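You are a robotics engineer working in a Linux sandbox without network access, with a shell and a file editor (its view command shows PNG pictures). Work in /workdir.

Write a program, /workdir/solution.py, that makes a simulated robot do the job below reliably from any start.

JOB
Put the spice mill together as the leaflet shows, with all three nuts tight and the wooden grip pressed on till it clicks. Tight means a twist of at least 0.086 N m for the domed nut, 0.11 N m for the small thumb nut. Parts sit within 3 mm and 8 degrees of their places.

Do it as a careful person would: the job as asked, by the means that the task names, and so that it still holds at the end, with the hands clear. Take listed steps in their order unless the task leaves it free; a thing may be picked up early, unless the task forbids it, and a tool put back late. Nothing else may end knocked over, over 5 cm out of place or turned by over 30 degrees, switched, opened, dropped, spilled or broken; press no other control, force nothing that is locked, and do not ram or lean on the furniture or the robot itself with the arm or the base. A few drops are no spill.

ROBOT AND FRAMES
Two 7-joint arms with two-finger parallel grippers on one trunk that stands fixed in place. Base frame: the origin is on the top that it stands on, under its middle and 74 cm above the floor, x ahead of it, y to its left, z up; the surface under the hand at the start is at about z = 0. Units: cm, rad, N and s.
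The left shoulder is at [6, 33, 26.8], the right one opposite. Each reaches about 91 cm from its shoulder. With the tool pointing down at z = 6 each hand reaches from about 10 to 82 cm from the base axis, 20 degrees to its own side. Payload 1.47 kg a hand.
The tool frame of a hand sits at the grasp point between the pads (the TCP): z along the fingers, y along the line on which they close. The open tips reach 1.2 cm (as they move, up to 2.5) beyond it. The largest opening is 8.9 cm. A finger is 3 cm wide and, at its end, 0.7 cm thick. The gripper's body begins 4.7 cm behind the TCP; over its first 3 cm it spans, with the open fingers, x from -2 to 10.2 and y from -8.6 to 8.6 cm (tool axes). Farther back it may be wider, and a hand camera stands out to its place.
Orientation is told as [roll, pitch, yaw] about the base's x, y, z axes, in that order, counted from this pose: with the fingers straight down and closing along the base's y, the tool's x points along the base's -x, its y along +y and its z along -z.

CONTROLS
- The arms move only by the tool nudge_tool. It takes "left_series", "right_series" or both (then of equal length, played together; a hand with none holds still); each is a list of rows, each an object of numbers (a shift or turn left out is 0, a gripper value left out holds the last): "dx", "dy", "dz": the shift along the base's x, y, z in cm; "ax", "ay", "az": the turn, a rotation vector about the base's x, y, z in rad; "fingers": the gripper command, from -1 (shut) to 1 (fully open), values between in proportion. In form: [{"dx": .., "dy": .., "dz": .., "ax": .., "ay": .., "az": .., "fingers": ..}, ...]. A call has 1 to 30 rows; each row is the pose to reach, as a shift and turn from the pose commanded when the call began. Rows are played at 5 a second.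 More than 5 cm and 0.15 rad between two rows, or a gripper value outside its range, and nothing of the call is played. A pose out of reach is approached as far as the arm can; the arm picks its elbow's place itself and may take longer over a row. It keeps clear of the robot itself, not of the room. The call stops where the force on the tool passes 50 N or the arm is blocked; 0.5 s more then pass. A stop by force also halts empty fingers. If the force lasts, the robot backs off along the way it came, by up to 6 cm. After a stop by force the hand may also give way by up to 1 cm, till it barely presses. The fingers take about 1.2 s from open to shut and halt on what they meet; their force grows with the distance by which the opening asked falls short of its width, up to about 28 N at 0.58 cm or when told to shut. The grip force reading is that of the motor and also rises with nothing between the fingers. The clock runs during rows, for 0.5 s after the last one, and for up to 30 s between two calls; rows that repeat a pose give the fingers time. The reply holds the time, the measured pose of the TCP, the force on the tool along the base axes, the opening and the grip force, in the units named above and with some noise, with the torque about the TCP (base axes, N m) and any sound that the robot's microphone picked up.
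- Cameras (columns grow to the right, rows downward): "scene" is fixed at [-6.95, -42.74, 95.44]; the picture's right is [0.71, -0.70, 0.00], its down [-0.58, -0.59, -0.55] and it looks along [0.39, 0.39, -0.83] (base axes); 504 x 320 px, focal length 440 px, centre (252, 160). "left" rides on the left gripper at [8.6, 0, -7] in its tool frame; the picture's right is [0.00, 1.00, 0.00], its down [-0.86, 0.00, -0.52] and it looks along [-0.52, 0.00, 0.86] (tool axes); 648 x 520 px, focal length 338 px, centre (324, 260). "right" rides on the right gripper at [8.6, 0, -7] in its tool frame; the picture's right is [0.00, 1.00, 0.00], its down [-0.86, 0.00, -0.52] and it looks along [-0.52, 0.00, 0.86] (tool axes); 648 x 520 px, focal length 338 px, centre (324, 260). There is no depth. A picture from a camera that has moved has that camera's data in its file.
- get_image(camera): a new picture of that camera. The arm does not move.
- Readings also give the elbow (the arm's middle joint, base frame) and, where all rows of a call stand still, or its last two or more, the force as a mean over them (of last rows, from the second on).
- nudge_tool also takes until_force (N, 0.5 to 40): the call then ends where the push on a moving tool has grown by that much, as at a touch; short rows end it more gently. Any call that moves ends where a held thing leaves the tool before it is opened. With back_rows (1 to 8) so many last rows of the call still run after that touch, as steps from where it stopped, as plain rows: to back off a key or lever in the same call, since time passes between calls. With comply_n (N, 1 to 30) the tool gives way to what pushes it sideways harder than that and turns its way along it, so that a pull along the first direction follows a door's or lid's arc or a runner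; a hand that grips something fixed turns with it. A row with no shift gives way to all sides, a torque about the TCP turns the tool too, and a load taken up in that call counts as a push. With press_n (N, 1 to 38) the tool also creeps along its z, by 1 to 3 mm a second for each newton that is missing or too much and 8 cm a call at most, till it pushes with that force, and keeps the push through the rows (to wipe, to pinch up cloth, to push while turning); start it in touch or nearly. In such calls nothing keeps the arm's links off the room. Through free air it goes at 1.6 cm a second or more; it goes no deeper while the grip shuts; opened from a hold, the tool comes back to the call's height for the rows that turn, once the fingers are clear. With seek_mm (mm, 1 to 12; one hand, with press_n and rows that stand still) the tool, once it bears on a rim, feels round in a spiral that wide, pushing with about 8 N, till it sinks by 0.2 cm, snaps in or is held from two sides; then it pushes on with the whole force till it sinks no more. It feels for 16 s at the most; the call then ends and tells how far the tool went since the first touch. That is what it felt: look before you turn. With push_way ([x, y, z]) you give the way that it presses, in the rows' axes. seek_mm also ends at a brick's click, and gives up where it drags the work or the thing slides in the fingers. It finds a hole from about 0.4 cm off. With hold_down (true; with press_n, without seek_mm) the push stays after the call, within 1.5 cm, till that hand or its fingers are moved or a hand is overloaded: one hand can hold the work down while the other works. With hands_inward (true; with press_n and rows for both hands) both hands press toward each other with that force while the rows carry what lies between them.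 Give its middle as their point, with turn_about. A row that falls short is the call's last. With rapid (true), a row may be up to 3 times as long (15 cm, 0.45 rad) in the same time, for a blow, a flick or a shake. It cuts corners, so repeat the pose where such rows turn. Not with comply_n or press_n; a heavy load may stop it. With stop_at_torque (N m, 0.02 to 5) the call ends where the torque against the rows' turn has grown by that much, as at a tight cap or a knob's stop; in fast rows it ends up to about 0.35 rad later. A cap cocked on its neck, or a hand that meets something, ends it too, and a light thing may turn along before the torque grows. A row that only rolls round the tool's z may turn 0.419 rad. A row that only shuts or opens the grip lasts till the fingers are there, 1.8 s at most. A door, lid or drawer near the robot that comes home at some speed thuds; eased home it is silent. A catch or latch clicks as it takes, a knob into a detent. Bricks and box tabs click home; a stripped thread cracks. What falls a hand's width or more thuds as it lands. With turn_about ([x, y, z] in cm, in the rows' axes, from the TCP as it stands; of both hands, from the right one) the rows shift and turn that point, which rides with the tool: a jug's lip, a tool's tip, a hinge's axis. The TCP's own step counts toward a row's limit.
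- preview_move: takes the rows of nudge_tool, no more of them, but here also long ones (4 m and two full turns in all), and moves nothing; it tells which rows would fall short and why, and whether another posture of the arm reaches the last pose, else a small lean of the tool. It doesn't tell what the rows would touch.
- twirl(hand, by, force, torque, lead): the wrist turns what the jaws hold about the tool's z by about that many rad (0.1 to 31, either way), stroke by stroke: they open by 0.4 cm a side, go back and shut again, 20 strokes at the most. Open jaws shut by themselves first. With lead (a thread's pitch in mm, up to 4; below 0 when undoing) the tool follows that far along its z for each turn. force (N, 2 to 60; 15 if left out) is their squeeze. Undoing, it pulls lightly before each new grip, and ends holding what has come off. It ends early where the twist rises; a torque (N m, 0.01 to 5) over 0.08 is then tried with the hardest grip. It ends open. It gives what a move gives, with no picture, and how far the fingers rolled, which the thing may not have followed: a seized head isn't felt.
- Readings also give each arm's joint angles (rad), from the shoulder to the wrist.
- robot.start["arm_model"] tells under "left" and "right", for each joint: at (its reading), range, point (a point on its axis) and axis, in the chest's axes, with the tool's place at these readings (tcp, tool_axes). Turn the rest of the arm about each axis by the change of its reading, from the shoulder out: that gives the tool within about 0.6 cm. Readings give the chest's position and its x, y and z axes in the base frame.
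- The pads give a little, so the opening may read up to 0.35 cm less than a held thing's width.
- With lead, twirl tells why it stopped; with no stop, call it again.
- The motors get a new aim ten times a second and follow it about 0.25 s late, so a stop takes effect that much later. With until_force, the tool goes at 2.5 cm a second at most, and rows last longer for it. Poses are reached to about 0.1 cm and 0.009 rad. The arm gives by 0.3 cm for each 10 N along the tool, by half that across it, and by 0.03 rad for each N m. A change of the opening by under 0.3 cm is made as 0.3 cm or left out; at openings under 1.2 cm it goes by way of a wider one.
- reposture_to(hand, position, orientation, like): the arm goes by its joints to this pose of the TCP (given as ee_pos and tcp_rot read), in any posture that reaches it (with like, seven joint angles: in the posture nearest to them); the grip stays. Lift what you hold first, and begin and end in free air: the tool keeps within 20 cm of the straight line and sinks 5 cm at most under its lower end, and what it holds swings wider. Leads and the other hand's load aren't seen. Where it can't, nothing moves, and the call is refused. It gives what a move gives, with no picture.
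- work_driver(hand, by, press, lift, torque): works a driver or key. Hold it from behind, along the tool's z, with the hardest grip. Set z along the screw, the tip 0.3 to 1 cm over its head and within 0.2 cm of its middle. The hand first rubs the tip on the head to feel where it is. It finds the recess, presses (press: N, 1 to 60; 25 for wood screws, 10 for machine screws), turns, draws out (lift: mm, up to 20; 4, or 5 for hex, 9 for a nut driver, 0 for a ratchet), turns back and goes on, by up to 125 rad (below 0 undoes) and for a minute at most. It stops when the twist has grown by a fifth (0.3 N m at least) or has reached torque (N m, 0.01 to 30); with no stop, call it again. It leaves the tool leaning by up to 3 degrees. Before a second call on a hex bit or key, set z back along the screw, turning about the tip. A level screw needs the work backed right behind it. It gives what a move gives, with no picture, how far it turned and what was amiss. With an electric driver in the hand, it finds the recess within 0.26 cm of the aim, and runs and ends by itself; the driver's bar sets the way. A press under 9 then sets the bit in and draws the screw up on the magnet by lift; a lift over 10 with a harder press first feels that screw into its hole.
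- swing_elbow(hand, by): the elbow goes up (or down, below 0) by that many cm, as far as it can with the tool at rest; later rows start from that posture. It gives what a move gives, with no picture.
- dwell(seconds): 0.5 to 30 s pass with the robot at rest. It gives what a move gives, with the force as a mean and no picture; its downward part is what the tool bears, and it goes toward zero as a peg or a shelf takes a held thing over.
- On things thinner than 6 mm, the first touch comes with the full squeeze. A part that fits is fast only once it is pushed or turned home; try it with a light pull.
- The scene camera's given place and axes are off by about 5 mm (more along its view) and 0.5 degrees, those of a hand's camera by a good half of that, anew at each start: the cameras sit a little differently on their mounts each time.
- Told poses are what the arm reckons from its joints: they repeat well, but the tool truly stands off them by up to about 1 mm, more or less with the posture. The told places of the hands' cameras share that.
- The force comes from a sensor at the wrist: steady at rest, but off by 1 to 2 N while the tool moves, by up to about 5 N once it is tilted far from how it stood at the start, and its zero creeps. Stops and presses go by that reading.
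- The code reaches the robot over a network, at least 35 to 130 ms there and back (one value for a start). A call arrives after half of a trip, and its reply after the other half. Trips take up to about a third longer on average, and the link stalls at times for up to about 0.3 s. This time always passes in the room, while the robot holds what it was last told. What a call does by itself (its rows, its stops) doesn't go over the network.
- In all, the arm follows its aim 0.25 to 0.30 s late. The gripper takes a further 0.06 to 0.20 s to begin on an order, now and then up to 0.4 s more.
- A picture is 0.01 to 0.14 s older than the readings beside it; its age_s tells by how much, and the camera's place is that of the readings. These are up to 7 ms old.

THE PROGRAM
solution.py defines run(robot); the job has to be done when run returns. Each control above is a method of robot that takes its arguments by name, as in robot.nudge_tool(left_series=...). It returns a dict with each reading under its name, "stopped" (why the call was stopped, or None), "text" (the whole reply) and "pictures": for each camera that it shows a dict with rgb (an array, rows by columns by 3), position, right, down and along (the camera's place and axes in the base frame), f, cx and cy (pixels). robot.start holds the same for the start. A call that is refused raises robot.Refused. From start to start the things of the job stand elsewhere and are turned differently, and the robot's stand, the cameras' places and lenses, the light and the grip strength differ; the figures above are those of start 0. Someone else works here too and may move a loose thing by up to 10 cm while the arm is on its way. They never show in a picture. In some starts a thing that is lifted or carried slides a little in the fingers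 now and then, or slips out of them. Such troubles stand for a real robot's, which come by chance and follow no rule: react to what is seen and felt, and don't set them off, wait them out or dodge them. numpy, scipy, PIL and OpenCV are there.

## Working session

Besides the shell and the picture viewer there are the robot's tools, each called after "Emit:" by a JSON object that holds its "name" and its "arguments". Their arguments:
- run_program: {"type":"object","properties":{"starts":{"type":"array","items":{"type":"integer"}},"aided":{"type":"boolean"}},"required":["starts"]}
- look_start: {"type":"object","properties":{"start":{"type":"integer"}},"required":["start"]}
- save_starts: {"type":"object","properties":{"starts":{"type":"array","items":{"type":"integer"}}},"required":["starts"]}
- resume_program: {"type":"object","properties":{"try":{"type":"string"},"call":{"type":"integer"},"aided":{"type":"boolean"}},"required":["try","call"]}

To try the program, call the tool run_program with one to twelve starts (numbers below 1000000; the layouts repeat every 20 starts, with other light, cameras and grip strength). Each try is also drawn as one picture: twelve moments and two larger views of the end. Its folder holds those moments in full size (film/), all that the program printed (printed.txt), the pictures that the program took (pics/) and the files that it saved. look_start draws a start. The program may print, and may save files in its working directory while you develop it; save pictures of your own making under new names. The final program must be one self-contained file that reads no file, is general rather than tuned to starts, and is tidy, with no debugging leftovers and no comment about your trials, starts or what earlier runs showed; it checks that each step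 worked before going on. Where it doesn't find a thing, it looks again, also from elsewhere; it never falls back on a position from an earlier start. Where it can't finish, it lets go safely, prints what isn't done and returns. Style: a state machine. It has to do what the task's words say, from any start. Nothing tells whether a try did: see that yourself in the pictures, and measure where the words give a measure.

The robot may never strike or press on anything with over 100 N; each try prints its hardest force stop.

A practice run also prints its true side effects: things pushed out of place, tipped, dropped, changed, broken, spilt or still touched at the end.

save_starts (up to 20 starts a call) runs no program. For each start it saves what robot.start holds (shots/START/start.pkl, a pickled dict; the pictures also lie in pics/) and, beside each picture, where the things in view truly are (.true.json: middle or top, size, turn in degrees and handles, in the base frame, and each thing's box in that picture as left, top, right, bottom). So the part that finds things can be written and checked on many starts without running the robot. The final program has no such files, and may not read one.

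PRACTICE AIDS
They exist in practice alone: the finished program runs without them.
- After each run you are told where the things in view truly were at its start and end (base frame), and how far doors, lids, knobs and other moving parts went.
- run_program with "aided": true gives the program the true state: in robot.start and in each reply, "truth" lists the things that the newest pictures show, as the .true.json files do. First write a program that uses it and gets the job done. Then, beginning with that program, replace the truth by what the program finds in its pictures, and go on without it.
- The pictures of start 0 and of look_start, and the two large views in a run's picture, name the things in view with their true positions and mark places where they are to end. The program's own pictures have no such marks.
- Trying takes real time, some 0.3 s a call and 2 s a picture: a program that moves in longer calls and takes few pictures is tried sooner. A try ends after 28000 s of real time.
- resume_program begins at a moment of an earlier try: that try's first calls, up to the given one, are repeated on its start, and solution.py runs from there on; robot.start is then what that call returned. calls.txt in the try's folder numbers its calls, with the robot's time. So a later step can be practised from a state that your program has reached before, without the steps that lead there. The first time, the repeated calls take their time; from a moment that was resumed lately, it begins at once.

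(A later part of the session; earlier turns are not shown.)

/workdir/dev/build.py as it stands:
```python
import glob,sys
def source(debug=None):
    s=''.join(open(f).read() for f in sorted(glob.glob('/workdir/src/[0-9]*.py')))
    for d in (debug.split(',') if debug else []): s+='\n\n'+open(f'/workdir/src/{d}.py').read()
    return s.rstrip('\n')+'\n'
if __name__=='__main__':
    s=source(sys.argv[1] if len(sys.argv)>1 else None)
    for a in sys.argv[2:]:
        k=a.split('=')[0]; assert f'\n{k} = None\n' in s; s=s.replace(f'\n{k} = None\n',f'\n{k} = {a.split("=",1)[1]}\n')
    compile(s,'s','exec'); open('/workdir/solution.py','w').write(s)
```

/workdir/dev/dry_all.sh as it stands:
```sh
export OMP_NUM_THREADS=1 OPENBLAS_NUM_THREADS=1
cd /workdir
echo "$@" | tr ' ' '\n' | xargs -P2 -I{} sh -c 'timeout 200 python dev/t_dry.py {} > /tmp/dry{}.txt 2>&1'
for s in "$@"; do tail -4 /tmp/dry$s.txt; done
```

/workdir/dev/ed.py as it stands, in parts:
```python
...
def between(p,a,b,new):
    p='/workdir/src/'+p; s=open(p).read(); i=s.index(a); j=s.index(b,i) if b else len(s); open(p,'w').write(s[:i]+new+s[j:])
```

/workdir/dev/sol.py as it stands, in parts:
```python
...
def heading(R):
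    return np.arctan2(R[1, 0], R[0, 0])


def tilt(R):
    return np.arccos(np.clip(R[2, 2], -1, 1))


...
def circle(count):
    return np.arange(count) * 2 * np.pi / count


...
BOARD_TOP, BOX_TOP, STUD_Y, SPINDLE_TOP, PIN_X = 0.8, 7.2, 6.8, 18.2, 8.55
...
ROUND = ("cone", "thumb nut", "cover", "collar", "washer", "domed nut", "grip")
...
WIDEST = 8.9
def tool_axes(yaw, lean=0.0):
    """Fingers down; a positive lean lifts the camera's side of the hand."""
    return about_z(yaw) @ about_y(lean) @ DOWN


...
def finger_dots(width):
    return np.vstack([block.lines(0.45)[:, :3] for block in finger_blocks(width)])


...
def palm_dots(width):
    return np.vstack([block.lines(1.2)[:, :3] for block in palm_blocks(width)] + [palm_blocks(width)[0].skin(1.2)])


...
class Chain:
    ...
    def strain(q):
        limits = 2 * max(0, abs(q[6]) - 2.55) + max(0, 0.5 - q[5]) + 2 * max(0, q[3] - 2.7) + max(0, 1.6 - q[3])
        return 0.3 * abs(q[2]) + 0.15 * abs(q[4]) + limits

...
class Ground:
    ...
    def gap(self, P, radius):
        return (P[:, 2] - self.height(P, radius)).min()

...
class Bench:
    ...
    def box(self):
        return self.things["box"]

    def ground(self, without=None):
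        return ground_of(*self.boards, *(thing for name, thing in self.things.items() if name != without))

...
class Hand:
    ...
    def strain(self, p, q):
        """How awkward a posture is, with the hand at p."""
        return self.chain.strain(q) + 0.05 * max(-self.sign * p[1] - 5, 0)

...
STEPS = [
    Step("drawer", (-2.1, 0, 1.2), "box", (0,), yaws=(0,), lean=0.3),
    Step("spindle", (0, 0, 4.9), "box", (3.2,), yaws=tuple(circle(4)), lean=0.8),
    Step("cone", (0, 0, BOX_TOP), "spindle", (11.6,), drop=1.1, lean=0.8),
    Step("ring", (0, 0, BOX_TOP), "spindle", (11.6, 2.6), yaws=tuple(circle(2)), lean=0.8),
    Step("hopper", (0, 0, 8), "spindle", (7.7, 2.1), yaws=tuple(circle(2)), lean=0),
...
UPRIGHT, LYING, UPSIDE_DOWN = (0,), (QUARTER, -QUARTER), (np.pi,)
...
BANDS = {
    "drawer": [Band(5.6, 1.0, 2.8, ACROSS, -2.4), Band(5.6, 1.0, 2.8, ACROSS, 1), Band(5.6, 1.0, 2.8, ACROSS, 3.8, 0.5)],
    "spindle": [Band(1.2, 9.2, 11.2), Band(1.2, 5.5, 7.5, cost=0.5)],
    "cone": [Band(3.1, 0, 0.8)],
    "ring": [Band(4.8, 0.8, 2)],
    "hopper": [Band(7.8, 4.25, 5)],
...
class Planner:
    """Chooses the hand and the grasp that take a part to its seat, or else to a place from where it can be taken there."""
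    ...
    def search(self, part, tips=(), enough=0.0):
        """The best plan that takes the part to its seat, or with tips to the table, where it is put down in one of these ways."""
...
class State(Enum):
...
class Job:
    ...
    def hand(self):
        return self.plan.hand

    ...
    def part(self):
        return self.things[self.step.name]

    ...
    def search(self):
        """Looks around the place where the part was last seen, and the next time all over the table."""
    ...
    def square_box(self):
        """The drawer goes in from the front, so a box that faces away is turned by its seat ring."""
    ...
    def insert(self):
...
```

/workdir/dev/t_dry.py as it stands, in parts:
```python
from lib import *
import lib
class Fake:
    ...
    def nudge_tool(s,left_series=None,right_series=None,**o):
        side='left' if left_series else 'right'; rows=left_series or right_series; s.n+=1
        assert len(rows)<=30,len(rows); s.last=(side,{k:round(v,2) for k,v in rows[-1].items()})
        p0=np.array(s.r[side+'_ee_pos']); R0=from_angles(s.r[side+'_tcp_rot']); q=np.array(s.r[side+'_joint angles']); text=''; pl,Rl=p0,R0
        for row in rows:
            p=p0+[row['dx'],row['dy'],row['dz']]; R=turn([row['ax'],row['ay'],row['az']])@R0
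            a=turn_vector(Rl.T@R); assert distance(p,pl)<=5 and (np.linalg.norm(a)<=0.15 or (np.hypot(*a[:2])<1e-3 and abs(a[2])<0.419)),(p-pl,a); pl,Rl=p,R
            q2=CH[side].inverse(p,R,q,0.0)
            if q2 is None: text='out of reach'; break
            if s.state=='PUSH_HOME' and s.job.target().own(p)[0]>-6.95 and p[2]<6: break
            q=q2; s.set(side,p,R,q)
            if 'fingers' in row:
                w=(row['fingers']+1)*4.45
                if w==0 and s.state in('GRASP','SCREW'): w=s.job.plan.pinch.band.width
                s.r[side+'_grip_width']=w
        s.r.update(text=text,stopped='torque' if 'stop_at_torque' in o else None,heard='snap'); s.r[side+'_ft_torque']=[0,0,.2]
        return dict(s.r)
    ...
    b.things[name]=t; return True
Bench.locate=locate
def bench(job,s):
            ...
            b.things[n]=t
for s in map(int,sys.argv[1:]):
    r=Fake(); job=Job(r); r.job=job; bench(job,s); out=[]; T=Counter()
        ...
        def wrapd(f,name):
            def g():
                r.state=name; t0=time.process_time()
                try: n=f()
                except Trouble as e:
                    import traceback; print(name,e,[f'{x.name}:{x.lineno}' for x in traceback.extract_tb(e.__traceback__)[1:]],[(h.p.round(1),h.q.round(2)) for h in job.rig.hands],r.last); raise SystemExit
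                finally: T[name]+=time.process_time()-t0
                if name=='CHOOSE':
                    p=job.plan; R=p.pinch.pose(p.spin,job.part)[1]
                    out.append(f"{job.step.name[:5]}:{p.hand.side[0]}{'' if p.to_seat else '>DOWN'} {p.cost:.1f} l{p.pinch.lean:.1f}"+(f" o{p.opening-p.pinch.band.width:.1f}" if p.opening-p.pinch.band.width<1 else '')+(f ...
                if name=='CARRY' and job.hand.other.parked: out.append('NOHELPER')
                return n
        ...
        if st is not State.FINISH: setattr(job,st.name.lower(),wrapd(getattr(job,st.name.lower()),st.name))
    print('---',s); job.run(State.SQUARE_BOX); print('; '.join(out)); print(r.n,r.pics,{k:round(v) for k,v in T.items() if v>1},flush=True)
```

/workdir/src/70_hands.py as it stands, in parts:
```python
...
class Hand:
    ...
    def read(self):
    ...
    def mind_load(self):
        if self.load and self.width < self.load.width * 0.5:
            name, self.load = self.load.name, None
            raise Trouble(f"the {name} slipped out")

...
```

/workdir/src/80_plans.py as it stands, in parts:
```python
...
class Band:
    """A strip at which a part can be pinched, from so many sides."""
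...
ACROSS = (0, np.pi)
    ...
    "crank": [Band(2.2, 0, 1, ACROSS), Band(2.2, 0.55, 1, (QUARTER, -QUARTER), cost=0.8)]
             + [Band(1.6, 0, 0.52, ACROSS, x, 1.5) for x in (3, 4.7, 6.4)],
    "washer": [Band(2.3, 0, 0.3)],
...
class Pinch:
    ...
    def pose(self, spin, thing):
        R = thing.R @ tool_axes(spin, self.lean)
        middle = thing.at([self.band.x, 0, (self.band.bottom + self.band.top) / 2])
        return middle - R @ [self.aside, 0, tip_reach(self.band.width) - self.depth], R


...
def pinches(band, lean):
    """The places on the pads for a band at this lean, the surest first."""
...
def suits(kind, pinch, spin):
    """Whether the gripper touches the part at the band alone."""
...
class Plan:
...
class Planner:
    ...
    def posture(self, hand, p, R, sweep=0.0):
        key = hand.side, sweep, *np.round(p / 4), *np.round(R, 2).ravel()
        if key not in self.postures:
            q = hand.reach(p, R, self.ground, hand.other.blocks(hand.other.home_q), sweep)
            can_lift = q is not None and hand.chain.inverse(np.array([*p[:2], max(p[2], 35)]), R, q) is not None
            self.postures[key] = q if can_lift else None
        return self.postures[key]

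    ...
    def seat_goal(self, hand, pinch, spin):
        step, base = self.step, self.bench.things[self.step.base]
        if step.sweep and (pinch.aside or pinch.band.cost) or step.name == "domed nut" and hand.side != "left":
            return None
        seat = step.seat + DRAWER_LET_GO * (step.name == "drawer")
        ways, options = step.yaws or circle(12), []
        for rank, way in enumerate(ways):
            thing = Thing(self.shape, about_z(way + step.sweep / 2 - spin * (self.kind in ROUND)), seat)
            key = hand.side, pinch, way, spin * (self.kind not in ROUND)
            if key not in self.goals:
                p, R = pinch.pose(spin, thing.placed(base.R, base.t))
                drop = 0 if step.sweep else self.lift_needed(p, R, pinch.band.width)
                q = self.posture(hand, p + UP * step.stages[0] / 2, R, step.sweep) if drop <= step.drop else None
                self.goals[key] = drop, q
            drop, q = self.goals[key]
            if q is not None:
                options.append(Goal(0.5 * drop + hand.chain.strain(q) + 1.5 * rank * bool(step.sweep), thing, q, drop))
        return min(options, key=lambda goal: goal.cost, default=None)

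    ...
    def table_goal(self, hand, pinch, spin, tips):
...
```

```bash
cd /workdir; export OMP_NUM_THREADS=1 OPENBLAS_NUM_THREADS=1; cat dev/lib.py; timeout 200 python /tmp/t16.py
```

```text
import sys,time,pickle,json,glob; sys.path.insert(0,'/workdir/dev')
import build
exec(compile(build.source(),'/workdir/dev/sol.py','exec')); open('/workdir/dev/sol.py','w').write(build.source())
from data import survey as survey_data
from mont import mont
np.set_printoptions(precision=2,suppress=True,linewidth=200)
cv2.setNumThreads(1)
TRUE={'spice mill box':'box','spice drawer':'drawer','mill spindle':'spindle','cone burr':'cone','ring burr':'ring','red hopper':'hopper','hopper cover':'cover','spacer collar':'collar','iron crank':'crank','crank washer':'washer','small thumb nut':'thumb nut','domed nut':'domed nut','wooden crank grip':'grip','spice mill leaflet':'leaflet','burr board':'board','crank board':'board'}
def overlay(view,things,size=360,margin=1.25,dots=True,focus=None):
    if not isinstance(things,list): things=[things]
    uv=view.project(focus if isinstance(focus,np.ndarray) else (focus or things[0]).skin)
    c=(uv.min(0)+uv.max(0))/2; s=size/((uv.max(0)-uv.min(0)).max()*margin)
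    M=np.array([[-s,0,size/2+s*c[0]],[0,-s,size/2+s*c[1]]])
    im=cv2.warpAffine(view.rgb,M,(size,size),flags=cv2.INTER_CUBIC)[:,:,::-1].copy()
    if dots:
        for th in things:
            P,uv,n,l,co=outline(th,view)
            for p,e in zip(uv@M[:,:2].T+M[:,2],co):
                cv2.circle(im,tuple(np.round(p*16).astype(int)),14,(0,255,0) if e else (255,0,255),-1,cv2.LINE_AA,4)
    return im
def loadpic(f):
    p=json.load(open(f[:-4]+'.json')); p['rgb']=cv2.imread(f)[:,:,::-1].copy(); return p
S0=pickle.load(open('/workdir/shots/0/start.pkl','rb'))
CH={s:Chain(S0,s) for s in('left','right')}
def screens(l,side):
    out=[]
    for s in CH:
        R=from_angles(l[s+'_tcp_rot']); p=np.array(l[s+'_ee_pos']); w=l[s+'_grip_width']
        fb=finger_blocks(w); pb=palm_blocks(w); lb=CH[s].link_blocks(np.array(l[s+'_joint angles']))
        if s==side: out+=[Blocks(fb+pb[-4:],R,p,0.05),Blocks(lb[:2])]
        else: out+=[Blocks(fb+pb,R,p),Blocks(lb)]
    return out
def err(tr,kind,th):
    t=min((t for t in tr if TRUE.get(t['name'])==kind),key=lambda t:np.linalg.norm(np.array(t['centre'][:2])-th.middle[:2]))
    return np.linalg.norm(np.array(t['centre'])-th.middle),t['tilt']
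def tape(folder):
    out=[]
    with open(f'/workdir/runs/{folder}/tape.pkl','rb') as f:
        while True:
            try: out.append(pickle.load(f))
            except EOFError: return out
_dbg=open('/workdir/src/debug.py').read(); exec(_dbg[:_dbg.index('class Recorder')].replace('TRUE = ','_T = ')); exec(_dbg[_dbg.index('def compare'):_dbg.index('def instrument')])
class Replay:
    """plays a try's replies back"""
    class Refused(Exception): pass
    def __init__(s,folder,n):
        s.folder=folder; s.T={e[0]:e for e in tape(folder)}; s.n=n; s.start=S0; s.truth=[]
        fs=sorted(glob.glob(f'/workdir/runs/{folder}/pics/*.png'),key=lambda f:int(f.split('/')[-1].split('_')[0])); s.files=dict(zip([k for k in s.T if s.T[k][1]=='get_image'][::-1],fs[::-1]))
    def reply(s,n):
        r=dict(s.T[n][3])
        if s.T[n][1]=='get_image':
            side=s.T[n][2]['camera']; f=s.files[n]; assert side in f
            r['pictures']={side:{**r['pictures'][side],'rgb':cv2.imread(f)[:,:,::-1].copy()}}; s.truth=r.get('truth') or s.truth
        return r
    def __getattr__(s,ctl):
        def call(**a):
            s.n+=1
            if s.n not in s.T or s.T[s.n][1]!=ctl: raise EOFError(f'diverged at {s.n}')
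            if 'refused' in s.T[s.n][3]: raise s.Refused(s.T[s.n][3]['refused'])
            return s.reply(s.n)
        return call
def job_at(folder,n):
    k=max(k for k in (int(f.split('_')[-1][:-4]) for f in glob.glob(f'/workdir/runs/{folder}/snap_*.pkl')) if k<=n)
    job=Job(Replay(folder,k)); restore(job,pickle.load(open(f'/workdir/runs/{folder}/snap_{k}.pkl','rb'))); return job
def view_at(job,n):
    r=job.rig.robot; k=n
    while r.T[k][1]=='get_image' or 'refused' in r.T[k][3]: k-=1
    job.rig.reply=r.T[k][3]
    for h in job.rig.hands: h.read()
    r.n=n-1; return (job.left if r.T[n][2]['camera']=='left' else job.right).picture()
def pics_in(job,a,b): return [n for n in range(a,b+1) if job.rig.robot.T[n][1]=='get_image']
dict_keys(['side', 'tag', 'pic', 'truth', 'last'])
[36.93 -5.08  0.36] [[-0.98  0.2   0.01]
 [-0.19 -0.94  0.27]
 [ 0.06  0.26  0.96]] [31.95  6.84  0.  ] [array([ 27.49, -17.35,  -0.  ]), array([27.45, 31.48, -0.01])]
0.0 2.2 1.57 0.0 {'self': 35, 'palm': 10, 'fing': 4}
0.0 2.2 -1.57 0.0 {'self': 35, 'palm': 10, 'fing': 4}
4.7 1.6 0 0.0 {'table': 29, 'fing': 16, 'palm': 4}
4.7 1.6 0 0.2 {'table': 34, 'fing': 13, 'palm': 2}
4.7 1.6 3.14 -0.2 {'table': 34, 'fing': 13, 'palm': 2}
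4.7 1.6 3.14 0.0 {'table': 29, 'fing': 16, 'palm': 4}
6.4 1.6 0 -0.59 {'table': 40, 'fing': 1, 'palm': 1}
6.4 1.6 0 -0.39 {'table': 39, 'fing': 2, 'palm': 1}
6.4 1.6 0 -0.2 {'table': 36, 'fing': 6, 'palm': 7}
6.4 1.6 0 0.0 {'table': 24, 'fing': 6, 'palm': 19}
6.4 1.6 0 0.2 {'table': 28, 'fing': 6, 'palm': 15}
6.4 1.6 0 0.39 {'table': 36, 'fing': 3, 'palm': 3}
6.4 1.6 0 0.59 {'table': 39, 'fing': 2, 'palm': 1}
6.4 1.6 3.14 -0.59 {'table': 39, 'fing': 2, 'palm': 1}
6.4 1.6 3.14 -0.39 {'table': 36, 'fing': 3, 'palm': 3}
6.4 1.6 3.14 -0.2 {'table': 28, 'fing': 6, 'palm': 15}
6.4 1.6 3.14 0.0 {'table': 24, 'fing': 6, 'palm': 19}
6.4 1.6 3.14 0.2 {'table': 36, 'fing': 6, 'palm': 7}
6.4 1.6 3.14 0.39 {'table': 39, 'fing': 2, 'palm': 1}
6.4 1.6 3.14 0.59 {'table': 40, 'fing': 1, 'palm': 1}
```

```bash
cd /workdir; export OMP_NUM_THREADS=1 OPENBLAS_NUM_THREADS=1; cat > /tmp/e.py <<'EOF'
import sys; sys.path.insert(0,'dev'); from ed import *
sub('80_plans.py',[("""             + [Band(1.6, 0, 0.52, ACROSS, x, 1.5) for x in (3, 4.7, 6.4)],""",
"""             + [Band(1.6, 0, 0.52, ACROSS, x, 1.5) for x in (3, 4.7, 6.4)] + [Band(0.5, 1, 2.4, tuple(circle(8)), PIN_X, 3)],"""),
("""        if step.sweep and (pinch.aside or pinch.band.cost) or step.name == "domed nut" and hand.side != "left":
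""","""        if pinch.band.width < 1 or step.sweep and (pinch.aside or pinch.band.cost) or step.name == "domed nut" and hand.side != "left":
""")])
sub('70_hands.py',[("self.width < self.load.width * 0.5:","self.width < self.load.width * 0.6 - 0.2:")])
EOF
python /tmp/e.py
python - <<'EOF'
import re
s=open('/workdir/dev/t_dry.py').read()
s=s.replace("s.r[side+'_ft_torque']=[0,0,.2]","s.r[side+'_ft_torque']=[0,0,.2]; s.r[side+'_ft_force']=[0,0,-3*(s.state=='START_THREAD')]")
s=s.replace("Bench.locate=locate","Bench.locate=locate; Bench.swung=staticmethod(lambda c,v:c)")
open('/workdir/dev/t_dry.py','w').write(s)
EOF
grep -h " w [0-9.]* " runs/027_start0/log.txt | grep -B0 -A0 "" | awk '{for(i=1;i<=NF;i++) if($i=="w") print $(i+1)}' | sort | uniq -c | sort -k2 -n | awk '$1>3' | tr '\n' ';'; bash dev/dry_all.sh 16 17 3 0
```

```text
     55 0.00;     18 0.41;     22 0.52;     11 0.55;     44 2.12;     38 2.15;     40 2.20;     11 2.29;      9 2.41;     22 2.52;     31 2.55;    173 2.61;     15 2.96;      8 3.36;     17 3.39;      8 3.77;     13 3.89;      9 3.92;      6 4.29;      9 4.96;      4 5.08;      5 5.25;      5 5.37;      4 5.97;--- 17
The spice mill is put together.
drawe:l 0.8 l-0.2; spind:l 0.0 l0.0; cone:l 2.1 l0.6 d0.6; ring:l 1.0 l-0.6; hoppe:l 0.1 l0.0; left :r 0.7 l0.0; right:r>DOWN 1.6 l-0.6; right:l 0.1 l0.0; cover:r 0.2 l-0.2; colla:r 0.8 l0.6; crank:r 1.1 l0.0; washe:r 1.3 l-0.4 o0.7; domed:r>DOWN 1.2 l-0.2; domed:l 0.1 l0.0; grip:l 2.1 l-1.0
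419 129 {'FIND': 5, 'CHOOSE': 45, 'CARRY': 4, 'CHECK': 1}
--- 3
The spice mill is put together.
drawe:l 1.2 l-0.2; spind:l 0.0 l0.0; cone:l 2.3 l0.6 d0.9; ring:l 0.9 l-0.6; hoppe:l 0.7 l0.0; left :r 1.0 l0.0; right:r>DOWN 1.4 l-0.6; right:l 0.2 l0.0; cover:r 0.2 l0.2; colla:r 0.7 l0.2; crank:r 0.3 l0.0; washe:l 1.0 l0.0 o0.7; domed:r>DOWN 2.8 l-0.8 d0.4; domed:l 0.3 l0.0; grip:r 1.6 l1.0
441 130 {'FIND': 4, 'CHOOSE': 54, 'CARRY': 8, 'CHECK': 1}
--- 0
The spice mill is put together.
drawe:l 0.8 l-0.2; spind:l 0.0 l0.0; cone:l 1.9 l-0.6 d0.6; ring:l 0.7 l-0.6; hoppe:l 1.0 l0.0; left :r>DOWN 1.2 l-0.6; left :r 0.4 l0.0; right:r>DOWN 0.8 l-0.2; right:l 0.1 l0.0; cover:r 0.4 l-0.2; colla:r 0.8 l-0.2; crank:r 0.1 l0.0; washe:r 1.3 l-0.4 o0.7; domed:r>DOWN 1.1 l0.4 d0.0; domed:l 0.1 l0.0; grip:r>DOWN 1.2 l-1.6; grip:r 1.7 l1.0
472 138 {'FIND': 4, 'CHOOSE': 48, 'CARRY': 8, 'CHECK': 1}
```

```bash
cd /workdir; export OMP_NUM_THREADS=1 OPENBLAS_NUM_THREADS=1; cat >> /tmp/t16.py <<'EOF'
import cProfile,pstats
pr=cProfile.Profile(); pr.enable()
t0=time.time(); d=P.search(part); print('direct',d and d.cost,time.time()-t0,flush=True)
d=P.search(part,UPRIGHT); print('up',d and (d.cost,d.pinch,d.spin,d.goal.thing.t),time.time()-t0,flush=True)
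pr.disable(); pstats.Stats(pr).sort_stats('cumtime').print_stats(18)
EOF
timeout 400 python /tmp/t16.py | tail -62 | cut -c1-200
```

```text
8.55 0.5 3.14 0.79 {'self': 40, 'palm': 22}
8.55 0.5 3.14 0.98 {'self': 38, 'palm': 17}
8.55 0.5 3.93 -0.98 {'self': 39, 'OKl': 16}
8.55 0.5 3.93 -0.79 {'self': 27, 'OKl': 35}
8.55 0.5 3.93 -0.59 {'self': 18, 'OKl': 52}
8.55 0.5 3.93 -0.39 {'OKl': 57, 'self': 13}
8.55 0.5 3.93 -0.2 {'OKlr': 47, 'self': 13, 'palm': 10}
8.55 0.5 3.93 0.0 {'palm': 59, 'self': 7, 'OKlr': 4}
8.55 0.5 3.93 0.2 {'palm': 42, 'self': 14, 'fing': 14}
8.55 0.5 3.93 0.39 {'self': 23, 'palm': 24, 'fing': 23}
8.55 0.5 3.93 0.59 {'self': 36, 'fing': 29, 'palm': 5}
8.55 0.5 3.93 0.79 {'self': 40, 'fing': 21, 'palm': 1}
8.55 0.5 3.93 0.98 {'self': 38, 'fing': 16, 'palm': 1}
8.55 0.5 4.71 -0.98 {'self': 39, 'OKlr': 16}
8.55 0.5 4.71 -0.79 {'self': 30, 'OKlr': 32}
8.55 0.5 4.71 -0.59 {'self': 22, 'OKlr': 48}
8.55 0.5 4.71 -0.39 {'OKlr': 57, 'self': 13}
8.55 0.5 4.71 -0.2 {'OKlr': 40, 'self': 13, 'palm': 17}
8.55 0.5 4.71 0.0 {'palm': 60, 'self': 7, 'OKlr': 3}
8.55 0.5 4.71 0.2 {'palm': 57, 'self': 13}
8.55 0.5 4.71 0.39 {'palm': 40, 'self': 13, 'fing': 17}
8.55 0.5 4.71 0.59 {'self': 22, 'fing': 28, 'palm': 20}
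8.55 0.5 4.71 0.79 {'self': 30, 'fing': 28, 'palm': 4}
8.55 0.5 4.71 0.98 {'self': 39, 'fing': 15, 'palm': 1}
8.55 0.5 5.5 -0.98 {'self': 38, 'palm': 17}
8.55 0.5 5.5 -0.79 {'self': 40, 'palm': 22}
8.55 0.5 5.5 -0.59 {'self': 36, 'palm': 34}
8.55 0.5 5.5 -0.39 {'self': 23, 'palm': 47}
8.55 0.5 5.5 -0.2 {'palm': 56, 'self': 14}
8.55 0.5 5.5 0.0 {'palm': 63, 'self': 7}
8.55 0.5 5.5 0.2 {'palm': 41, 'self': 13, 'fing': 16}
8.55 0.5 5.5 0.39 {'palm': 25, 'self': 13, 'fing': 32}
8.55 0.5 5.5 0.59 {'self': 18, 'fing': 46, 'palm': 6}
8.55 0.5 5.5 0.79 {'self': 27, 'fing': 34, 'palm': 1}
direct None 0.8111393451690674
up (np.float64(4.581252701429488), Pinch(band=Band(width=0.5, bottom=1, top=2.4, sides=(np.float64(0.0), np.float64(0.7853981633974483), np.float64(1.5707963267948966), np.float64(2.356194490192345), 
         11102561 function calls (11032470 primitive calls) in 14.560 seconds

   Ordered by: cumulative time
   List reduced from 231 to 18 due to restriction <18>

   ncalls  tottime  percall  cumtime  percall filename:lineno(function)
     10/2    0.103    0.010   14.560    7.280 /workdir/dev/sol.py:1507(search)
      738    0.107    0.000   12.860    0.017 /workdir/dev/sol.py:1582(table_goal)
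    15511    0.111    0.000    9.530    0.001 /workdir/dev/sol.py:1491(posture)
      708    0.009    0.000    8.432    0.012 /workdir/dev/sol.py:1176(reach)
     1512    0.034    0.000    7.961    0.005 /workdir/dev/sol.py:640(postures)
     1892    1.200    0.001    7.896    0.004 /workdir/dev/sol.py:623(inverse)
      825    0.006    0.000    6.217    0.008 /workdir/dev/sol.py:1480(prospect)
    40753    2.461    0.000    2.688    0.000 /workdir/dev/sol.py:612(forward)
    19975    0.434    0.000    2.503    0.000 /workdir/dev/sol.py:1499(room)
    51114    0.148    0.000    2.193    0.000 /workdir/dev/sol.py:858(gap)
    51118    0.393    0.000    1.952    0.000 /workdir/dev/sol.py:849(height)
    51122    0.858    0.000    1.537    0.000 /workdir/dev/sol.py:846(cells)
   150584    1.105    0.000    1.105    0.000 {Rodrigues}
94324/82516    0.024    0.000    0.845    0.000 {built-in method builtins.max}
```

```bash
cd /workdir; export OMP_NUM_THREADS=1 OPENBLAS_NUM_THREADS=1; sed -i "s/                if name=='CARRY' and/                if name=='CHOOSE' and os.environ.get('V'): print(out[-1],round(time.process_time()-t0),job.part.t,p.goal.thing.t,flush=True)\n                if name=='CARRY' and/; s/^import lib$/import lib,os/" dev/t_dry.py; V=1 timeout 150 python dev/t_dry.py 16
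```

```text
--- 16
drawe:l>DOWN 2.7 l-0.4 d0.0 17 [20.61 25.42  0.79] [17. 10.  0.]
drawe:l 1.1 l-0.2 1 [17. 10.  0.] [-5.7  0.   1.3]
spind:l 0.0 l0.0 0 [36.43 24.26  0.8 ] [0.  0.  4.9]
cone:l 1.8 l-0.6 d0.6 3 [31.62 26.34  0.79] [0.  0.  7.2]
ring:l 1.0 l-0.6 24 [37.9  34.04  0.8 ] [0.  0.  7.2]
hoppe:l>DOWN 2.0 l-0.6 68 [22.98 36.92  0.79] [26.  33.   0.8]
hoppe:l 1.6 l0.0 1 [26.  33.   0.8] [0. 0. 8.]
left :r>DOWN 1.4 l-0.6 12 [ 21.03 -20.73   0.8 ] [ 47. -17.   0.]
left :r 0.3 l0.0 0 [ 47. -17.   0.] [0.  6.8 8.5]
```

```bash
cd /workdir; export OMP_NUM_THREADS=1 OPENBLAS_NUM_THREADS=1; cat > /tmp/e.py <<'EOF'
import sys; sys.path.insert(0,'dev'); from ed import *
between('80_plans.py','        for turn_cost, band, spin, lean in sorted(turns','    def lift_needed','''        for turn_cost, band, spin, lean in sorted(turns, key=lambda entry: entry[0]):
            hands = list(self.rig.hands)
            for pinch in pinches(band, lean):
                cost, bound = turn_cost + pinch.cost, best.cost - 0.4 * best.goal.cost if best else np.inf
                if not hands or cost > bound - 0.1 or best and best.cost < enough:
                    break
                if not suits(self.kind, pinch, 0 if self.kind in ROUND else spin):
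                    continue
                p, R = pinch.pose(spin, part)
                room = self.room(p, R, band.width)
                for hand in list(hands) if room else ():
                    q = self.posture(hand, p, R)
                    if q is None:
                        hands.remove(hand)
                        continue
                    total = cost + {0.2: 1.0, 0.5: 0.3, 0.9: 0}[room] + hand.strain(p, q) + 0.3 * sum(old is hand for *_, old in self.failed)
                    goal = total < bound and (self.table_goal(hand, pinch, spin, tips) if tips else self.seat_goal(hand, pinch, spin))
                    if goal and (not best or total + goal.cost < best.cost):
                        opening = min(band.width + 0.7 + 1.5 * (room - 0.2), WIDEST)
                        best = Plan(total + goal.cost, hand, pinch, spin, opening, q, goal, not tips)
                    if goal and room == 0.9 and goal.drop < 0.1:
                        hands.remove(hand)
        return best

''')
EOF
python /tmp/e.py; sed -n '/def search/,/def lift_needed/p' src/80_plans.py | tail -8; V=1 timeout 250 python dev/t_dry.py 16
```

```text
                    if goal and (not best or total + goal.cost < best.cost):
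                        opening = min(band.width + 0.7 + 1.5 * (room - 0.2), WIDEST)
                        best = Plan(total + goal.cost, hand, pinch, spin, opening, q, goal, not tips)
                    if goal and room == 0.9 and goal.drop < 0.1:
                        hands.remove(hand)
        return best

    def lift_needed(self, p, R, width):
--- 16
drawe:l>DOWN 2.8 l-0.4 d0.0 8 [20.61 25.42  0.79] [17. 10.  0.]
drawe:l 1.1 l-0.2 0 [17. 10.  0.] [-5.7  0.   1.3]
spind:l 0.0 l0.0 0 [36.43 24.26  0.8 ] [0.  0.  4.9]
cone:l 1.8 l-0.6 d0.6 3 [31.62 26.34  0.79] [0.  0.  7.2]
ring:l 1.0 l-0.6 19 [37.9  34.04  0.8 ] [0.  0.  7.2]
hoppe:l>DOWN 2.0 l-0.6 14 [22.98 36.92  0.79] [26.  33.   0.8]
hoppe:l 1.6 l0.0 2 [26.  33.   0.8] [0. 0. 8.]
left :r>DOWN 1.4 l-0.6 6 [ 21.03 -20.73   0.8 ] [ 47. -17.   0.]
left :r 0.3 l0.0 0 [ 47. -17.   0.] [0.  6.8 8.5]
right:r>DOWN 2.3 l-0.2 8 [ 20.75 -35.22   0.  ] [19.  0.  0.]
right:l 0.1 l0.0 0 [19.  0.  0.] [ 0.  -6.8  8.5]
cover:r 0.4 l-0.2 1 [ 28.07 -22.91   0.8 ] [ 0.   0.  12.4]
colla:r 0.3 l0.0 0 [ 33.21 -14.32   0.8 ] [ 0.  0. 15.]
crank:l>DOWN 4.5 l-0.4 16 [36.93 -5.08  0.36] [22.03 33.97  0.8 ]
crank:l 1.9 l-0.4 1 [22.03 33.97  0.8 ] [ 0.  0. 16.]
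washe:r 1.3 l-0.4 o0.7 2 [17.49 -9.85  1.8 ] [ 0.  0. 17.]
domed:r>DOWN 1.5 l-0.2 4 [ 23.2 -14.4   0.8] [ 31.  -20.    0.8]
domed:l 0.8 l0.0 0 [ 31.  -20.    0.8] [ 0.   0.  17.3]
grip:r 1.0 l-1.0 0 [ 41.04 -29.41   2.  ] [8.55 0.   0.4 ]
The spice mill is put together.
drawe:l>DOWN 2.8 l-0.4 d0.0; drawe:l 1.1 l-0.2; spind:l 0.0 l0.0; cone:l 1.8 l-0.6 d0.6; ring:l 1.0 l-0.6; hoppe:l>DOWN 2.0 l-0.6; hoppe:l 1.6 l0.0; left :r>DOWN 1.4 l-0.6; left :r 0.3 l0.0; right:r>DOWN 2.3 l-0.2; right:l 0.1 l0.0; cover:r 0.4 l-0.2; colla:r 0.3 l0.0; crank:l>DOWN 4.5 l-0.4; crank:l 1.9 l-0.4; washe:r 1.3 l-0.4 o0.7; domed:r>DOWN 1.5 l-0.2; domed:l 0.8 l0.0; grip:r 1.0 l-1.0
518 141 {'FIND': 7, 'CHOOSE': 86, 'GRASP': 1, 'CARRY': 9, 'CHECK': 2}
```

```bash
cd /workdir; bash dev/dry_all.sh 12 13 14 5 9 10; python dev/build.py debug
```

```text
--- 12
CHOOSE no way to grasp the drawer ['choose:1790'] [(array([28.3, 31.4, 15.2]), array([-0.09, -0.41, -0.07,  2.66,  0.22,  1.31,  0.44])), (array([ 20., -55.,  32.]), array([-1.  , -0.76,  0.  ,  2.41,  0.  ,  1.49, -0.01]))] ('left', array([28.3, 31.4, 15.2]), array([ 0.  , -0.48, -2.44]), array([-0.09, -0.41, -0.07,  2.66,  0.22,  1.31,  0.44]))
--- 13
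The spice mill is put together.
drawe:l 0.8 l-0.2; spind:l 0.0 l0.0; cone:l 1.9 l-0.6 d0.6; ring:l 1.0 l-0.6; hoppe:l 1.0 l0.0; left :r>DOWN 3.0 l-0.6; left :l 2.1 l0.0; right:r>DOWN 1.8 l-0.4; right:l 0.6 l0.0; cover:r 0.1 l0.2; colla:r 0.9 l-0.4; crank:r 1.4 l0.0; washe:r 1.3 l-0.4 o0.7; domed:r>DOWN 2.4 l-0.6; domed:l 0.9 l0.0; grip:r 0.7 l1.0
466 135 {'FIND': 4, 'CHOOSE': 49, 'CARRY': 9, 'CHECK': 1}
--- 14
The spice mill is put together.
drawe:l 0.8 l-0.2; spind:l 0.0 l0.0; cone:l 2.1 l-0.6 d0.6; ring:l 0.8 l-0.6; hoppe:l 1.0 l0.0; left :r>DOWN 5.2 l-2.2 d0.4; left :l>DOWN 3.2 l-0.6; left :r 0.4 l0.0; right:r>DOWN 1.2 l-0.6; right:l 0.1 l0.0; cover:r 0.2 l-0.2; colla:r 1.0 l-0.6; crank:r 0.2 l0.0; washe:r 1.3 l-0.4 o0.7; domed:l 0.8 l0.0; grip:r>DOWN 0.9 l-1.6; grip:l 0.9 l1.0
478 138 {'FIND': 6, 'CHOOSE': 41, 'GRASP': 1, 'CARRY': 8, 'CHECK': 1}
--- 5
The spice mill is put together.
drawe:l 0.8 l-0.2; spind:l 0.0 l0.0; cone:l 1.8 l-0.4 d1.1; ring:l 1.0 l-0.6; hoppe:l 1.1 l0.0; left :r>DOWN 1.4 l-0.6; left :r 0.4 l0.0; right:r>DOWN 2.2 l-1.8; right:l>DOWN 3.1 l-0.6; right:l 0.4 l0.0; cover:r 0.2 l-0.2; colla:r 0.5 l0.0; crank:r 1.5 l0.0; washe:r 1.3 l-0.4 o0.7; domed:l 0.5 l0.0; grip:r 1.4 l-1.0
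451 135 {'FIND': 7, 'CHOOSE': 35, 'CARRY': 5, 'CHECK': 1}
--- 9
The spice mill is put together.
drawe:l 0.7 l-0.2; spind:l 0.0 l0.0; cone:l>DOWN 1.5 l0.0; cone:r 1.7 l-0.6 d0.6; ring:l 1.0 l-0.4; hoppe:l 0.3 l0.0; left :r>DOWN 0.8 l-0.6; left :r 0.3 l0.0; right:r>DOWN 1.3 l-0.6; right:l 0.2 l0.0; cover:r 0.3 l-0.2; colla:r 0.2 l0.0; crank:r 0.2 l0.0; washe:r 1.6 l-0.4 o0.7; domed:r>DOWN 0.5 l0.0; domed:l 0.1 l0.0; grip:r 1.2 l-1.0
471 136 {'FIND': 4, 'CHOOSE': 39, 'CARRY': 6, 'CHECK': 1}
--- 10
The spice mill is put together.
drawe:l 1.4 l-0.2; spind:l 0.0 l0.0; cone:l 2.1 l0.6 d0.6; ring:l 0.8 l-0.6; hoppe:l>DOWN 1.6 l-0.6; hoppe:l 1.5 l0.0; left :r>DOWN 4.2 l-0.6; left :l 2.1 l0.0; right:r>DOWN 3.3 l-0.6; right:l 0.6 l0.0; cover:r 0.5 l-0.4; colla:r 0.3 l0.0; crank:r 0.6 l0.0; washe:r 1.5 l-0.4 o0.7; domed:l>DOWN 3.8 l-0.6; domed:l 1.5 l0.0; grip:r 0.8 l-1.0
477 135 {'FIND': 5, 'CHOOSE': 63, 'CARRY': 9, 'CHECK': 1}
```

```bash
cd /workdir; export OMP_NUM_THREADS=1 OPENBLAS_NUM_THREADS=1; cat > /tmp/t12.py <<'EOF'
import sys; sys.path.insert(0,'/workdir/dev')
src=open('/workdir/dev/t_dry.py').read(); exec(src[:src.index('for s in map(int')])
r=Fake(); job=Job(r); r.job=job; bench(job,12); r.state='SQUARE_BOX'
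b=job.bench
print({n:(t.middle,round(np.degrees(heading(t.R))),round(np.degrees(tilt(t.R)))) for n,t in b.things.items()})
while job.square_box() is State.SQUARE_BOX: print(b.box.t,heading(b.box.R))
job.step=STEPS[0]; P=Planner(job.rig,job.step,[]); part=job.part; K='drawer'
print(part.t,part.R,b.box.t,[x.t for x in b.boards])
for band in BANDS[K]:
    for spin in band.sides:
        for lean in np.arange(-5,6)*np.pi/16:
            R=part.R@tool_axes(spin,lean); res=Counter()
            for pinch in pinches(band,lean):
                if not suits(K,pinch,spin): res['self']+=1; continue
                p,R=pinch.pose(spin,part); w=band.width
                fingers = np.r_[finger_dots(w), finger_dots(min(w + 0.7, WIDEST))] @ R.T + p
                if fingers[:,2].min()<0.05: res['table']+=1
                elif P.ground.gap(fingers,0.2)<0.05: res['fing']+=1
                elif P.ground.gap(palm_dots(w + 1) @ R.T + p, 0.9) < 0.6: res['palm']+=1
                elif not P.room(p,R,w): res['out']+=1
                else: res['OK'+''.join(h.side[0]+('S' if P.seat_goal(h,pinch,spin) else '') for h in job.rig.hands if P.posture(h,p,R) is not None)]+=1
            if any(k not in('self','table') for k in res): print(band.x,band.width,round(spin,2),round(lean,2),dict(res))
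print(P.spots)
EOF
timeout 300 python /tmp/t12.py | cut -c1-900
```

```text
{'box': (array([30.74,  6.8 ,  4.76]), 154, 0), 'leaflet': (array([52.75, 16.77, 13.29]), 0, 0), 'holder': (array([36.59, 24.25,  2.29]), 0, 0), 'rails': (array([ 37.5 , -15.21,   1.22]), 0, 0), 'peg': (array([ 17.51, -10.18,   1.65]), 0, 0), 'napkin 7': (array([55.33, 52.41,  3.75]), 74, 0), 'right thumb nut': (array([  5.01, -20.29,   1.  ]), 9, 0), 'ring': (array([36.59, 38.54,  1.79]), 0, 0), 'hopper': (array([23.  , 36.97,  3.29]), 90, 0), 'cone': (array([35.87, 28.19,  1.79]), 160, 0), 'drawer': (array([20.69, 25.57,  2.39]), 0, 0), 'spindle': (array([36.59, 24.25,  7.44]), 0, 0), 'washer': (array([ 17.51, -10.18,   1.95]), 0, 0), 'domed nut': (array([ 31.99, -11.24,   1.9 ]), -154, 0), 'crank': (array([ 42.57, -17.24,   1.84]), -69, 12), 'collar': (array([ 27.31, -17.16,   1.3 ]), 120, 0), 'cover': (array([ 27.99, -26.76,   2.1 ]), 124, 0), 'left thumb nut': (array([ 15.09, -27.23
[30.73  6.89  0.01] 0.9945033265550726
[30.74  6.88  0.01] -5.76452437941825e-17
[20.69 25.57  0.79] [[ 1. -0.  0.]
 [ 0.  1.  0.]
 [ 0.  0.  1.]] [30.74  6.88  0.01] [array([27.6 , 31.46, -0.01]), array([ 27.5, -17.7,  -0. ])]
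-2.4 5.6 0 -0.98 {'palm': 43, 'fing': 17, 'table': 1}
-2.4 5.6 0 -0.79 {'OK': 51, 'fing': 11, 'palm': 5, 'table': 1}
-2.4 5.6 0 -0.59 {'OK': 62, 'fing': 7}
-2.4 5.6 0 -0.39 {'OK': 67, 'fing': 3}
-2.4 5.6 0 -0.2 {'OK': 70}
-2.4 5.6 0 0.0 {'OK': 70}
-2.4 5.6 0 0.2 {'OK': 70}
-2.4 5.6 0 0.39 {'OK': 67, 'fing': 3}
-2.4 5.6 0 0.59 {'OKl': 57, 'fing': 7, 'palm': 4, 'OK': 1}
-2.4 5.6 0 0.79 {'palm': 33, 'fing': 11, 'OK': 23, 'self': 1}
-2.4 5.6 0 0.98 {'self': 28, 'palm': 33}
-2.4 5.6 3.14 -0.98 {'self': 34, 'palm': 27}
-2.4 5.6 3.14 -0.79 {'palm': 54, 'fing': 10, 'self': 2, 'OK': 2}
-2.4 5.6 3.14 -0.59 {'OKl': 41, 'fing': 7, 'palm': 21}
-2.4 5.6 3.14 -0.39 {'OKl': 67, 'fing': 3}
-2.4 5.6 3.14 -0.2 {'OK': 70}
-2.4 5.6 3.14 0.0 {'OK': 70}
-2.4 5.6 3.14 0.2 {'OK': 70}
-2.4 5.6 3.14 0.39 {'OK': 67, 'fing': 3}
-2.4 5.6 3.14 0.59 {'OK': 62, 'fing': 7}
-2.4 5.6 3.14 0.79 {'OK': 56, 'fing': 11, 'table': 1}
-2.4 5.6 3.14 0.98 {'OK': 43, 'fing': 17, 'table': 1}
1 5.6 0 -0.98 {'palm': 43, 'fing': 12, 'self': 6}
1 5.6 0 -0.79 {'OK': 51, 'fing': 11, 'palm': 5, 'table': 1}
1 5.6 0 -0.59 {'OK': 62, 'fing': 7}
1 5.6 0 -0.39 {'OK': 67, 'fing': 3}
1 5.6 0 -0.2 {'OK': 70}
1 5.6 0 0.0 {'OK': 70}
1 5.6 0 0.2 {'OK': 70}
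1 5.6 0 0.39 {'OKl': 43, 'OK': 24, 'fing': 3}
1 5.6 0 0.59 {'OKl': 52, 'fing': 7, 'palm': 10}
1 5.6 0 0.79 {'palm': 51, 'fing': 11, 'OK': 5, 'table': 1}
1 5.6 0 0.98 {'palm': 43, 'fing': 17, 'table': 1}
1 5.6 3.14 -0.98 {'palm': 43, 'fing': 17, 'table': 1}
1 5.6 3.14 -0.79 {'palm': 56, 'fing': 11, 'table': 1}
1 5.6 3.14 -0.59 {'palm': 62, 'fing': 7}
1 5.6 3.14 -0.39 {'palm': 66, 'fing': 3, 'OKl': 1}
1 5.6 3.14 -0.2 {'OK': 33, 'OKl': 27, 'palm': 10}
1 5.6 3.14 0.0 {'OK': 70}
1 5.6 3.14 0.2 {'OK': 70}
1 5.6 3.14 0.39 {'OK': 67, 'fing': 3}
1 5.6 3.14 0.59 {'OK': 62, 'fing': 7}
1 5.6 3.14 0.79 {'OK': 56, 'fing': 11, 'table': 1}
1 5.6 3.14 0.98 {'OK': 43, 'fing': 14, 'self': 4}
3.8 5.6 0 -0.98 {'self': 38, 'palm': 23}
3.8 5.6 0 -0.79 {'palm': 11, 'OK': 42, 'fing': 10, 'self': 5}
3.8 5.6 0 -0.59 {'OK': 60, 'fing': 7, 'palm': 2}
3.8 5.6 0 -0.39 {'OK': 67, 'fing': 3}
3.8 5.6 0 -0.2 {'OK': 70}
3.8 5.6 0 0.0 {'OK': 70}
3.8 5.6 0 0.2 {'OK': 70}
3.8 5.6 0 0.39 {'palm': 35, 'OKl': 32, 'fing': 3}
3.8 5.6 0 0.59 {'palm': 62, 'fing': 7}
3.8 5.6 0 0.79 {'palm': 56, 'fing': 11, 'table': 1}
3.8 5.6 0 0.98 {'palm': 43, 'fing': 17, 'table': 1}
3.8 5.6 3.14 -0.98 {'palm': 43, 'fing': 17, 'table': 1}
3.8 5.6 3.14 -0.79 {'palm': 56, 'fing': 11, 'table': 1}
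3.8 5.6 3.14 -0.59 {'palm': 62, 'fing': 7}
3.8 5.6 3.14 -0.39 {'palm': 67, 'fing': 3}
3.8 5.6 3.14 -0.2 {'palm': 70}
3.8 5.6 3.14 0.0 {'OK': 40, 'palm': 30}
3.8 5.6 3.14 0.2 {'OK': 70}
3.8 5.6 3.14 0.39 {'OK': 67, 'fing': 3}
3.8 5.6 3.14 0.59 {'OK': 60, 'fing': 7, 'palm': 2}
3.8 5.6 3.14 0.79 {'palm': 9, 'OK': 47, 'fing': 11, 'self': 1}
3.8 5.6 3.14 0.98 {'self': 28, 'OK': 23, 'palm': 10}
[array([ 19., -40.,   0.]), array([ 46., -38.,   0.]), array([ 27., -43.,   0.]), array([ 35., -43.,   0.])]
```

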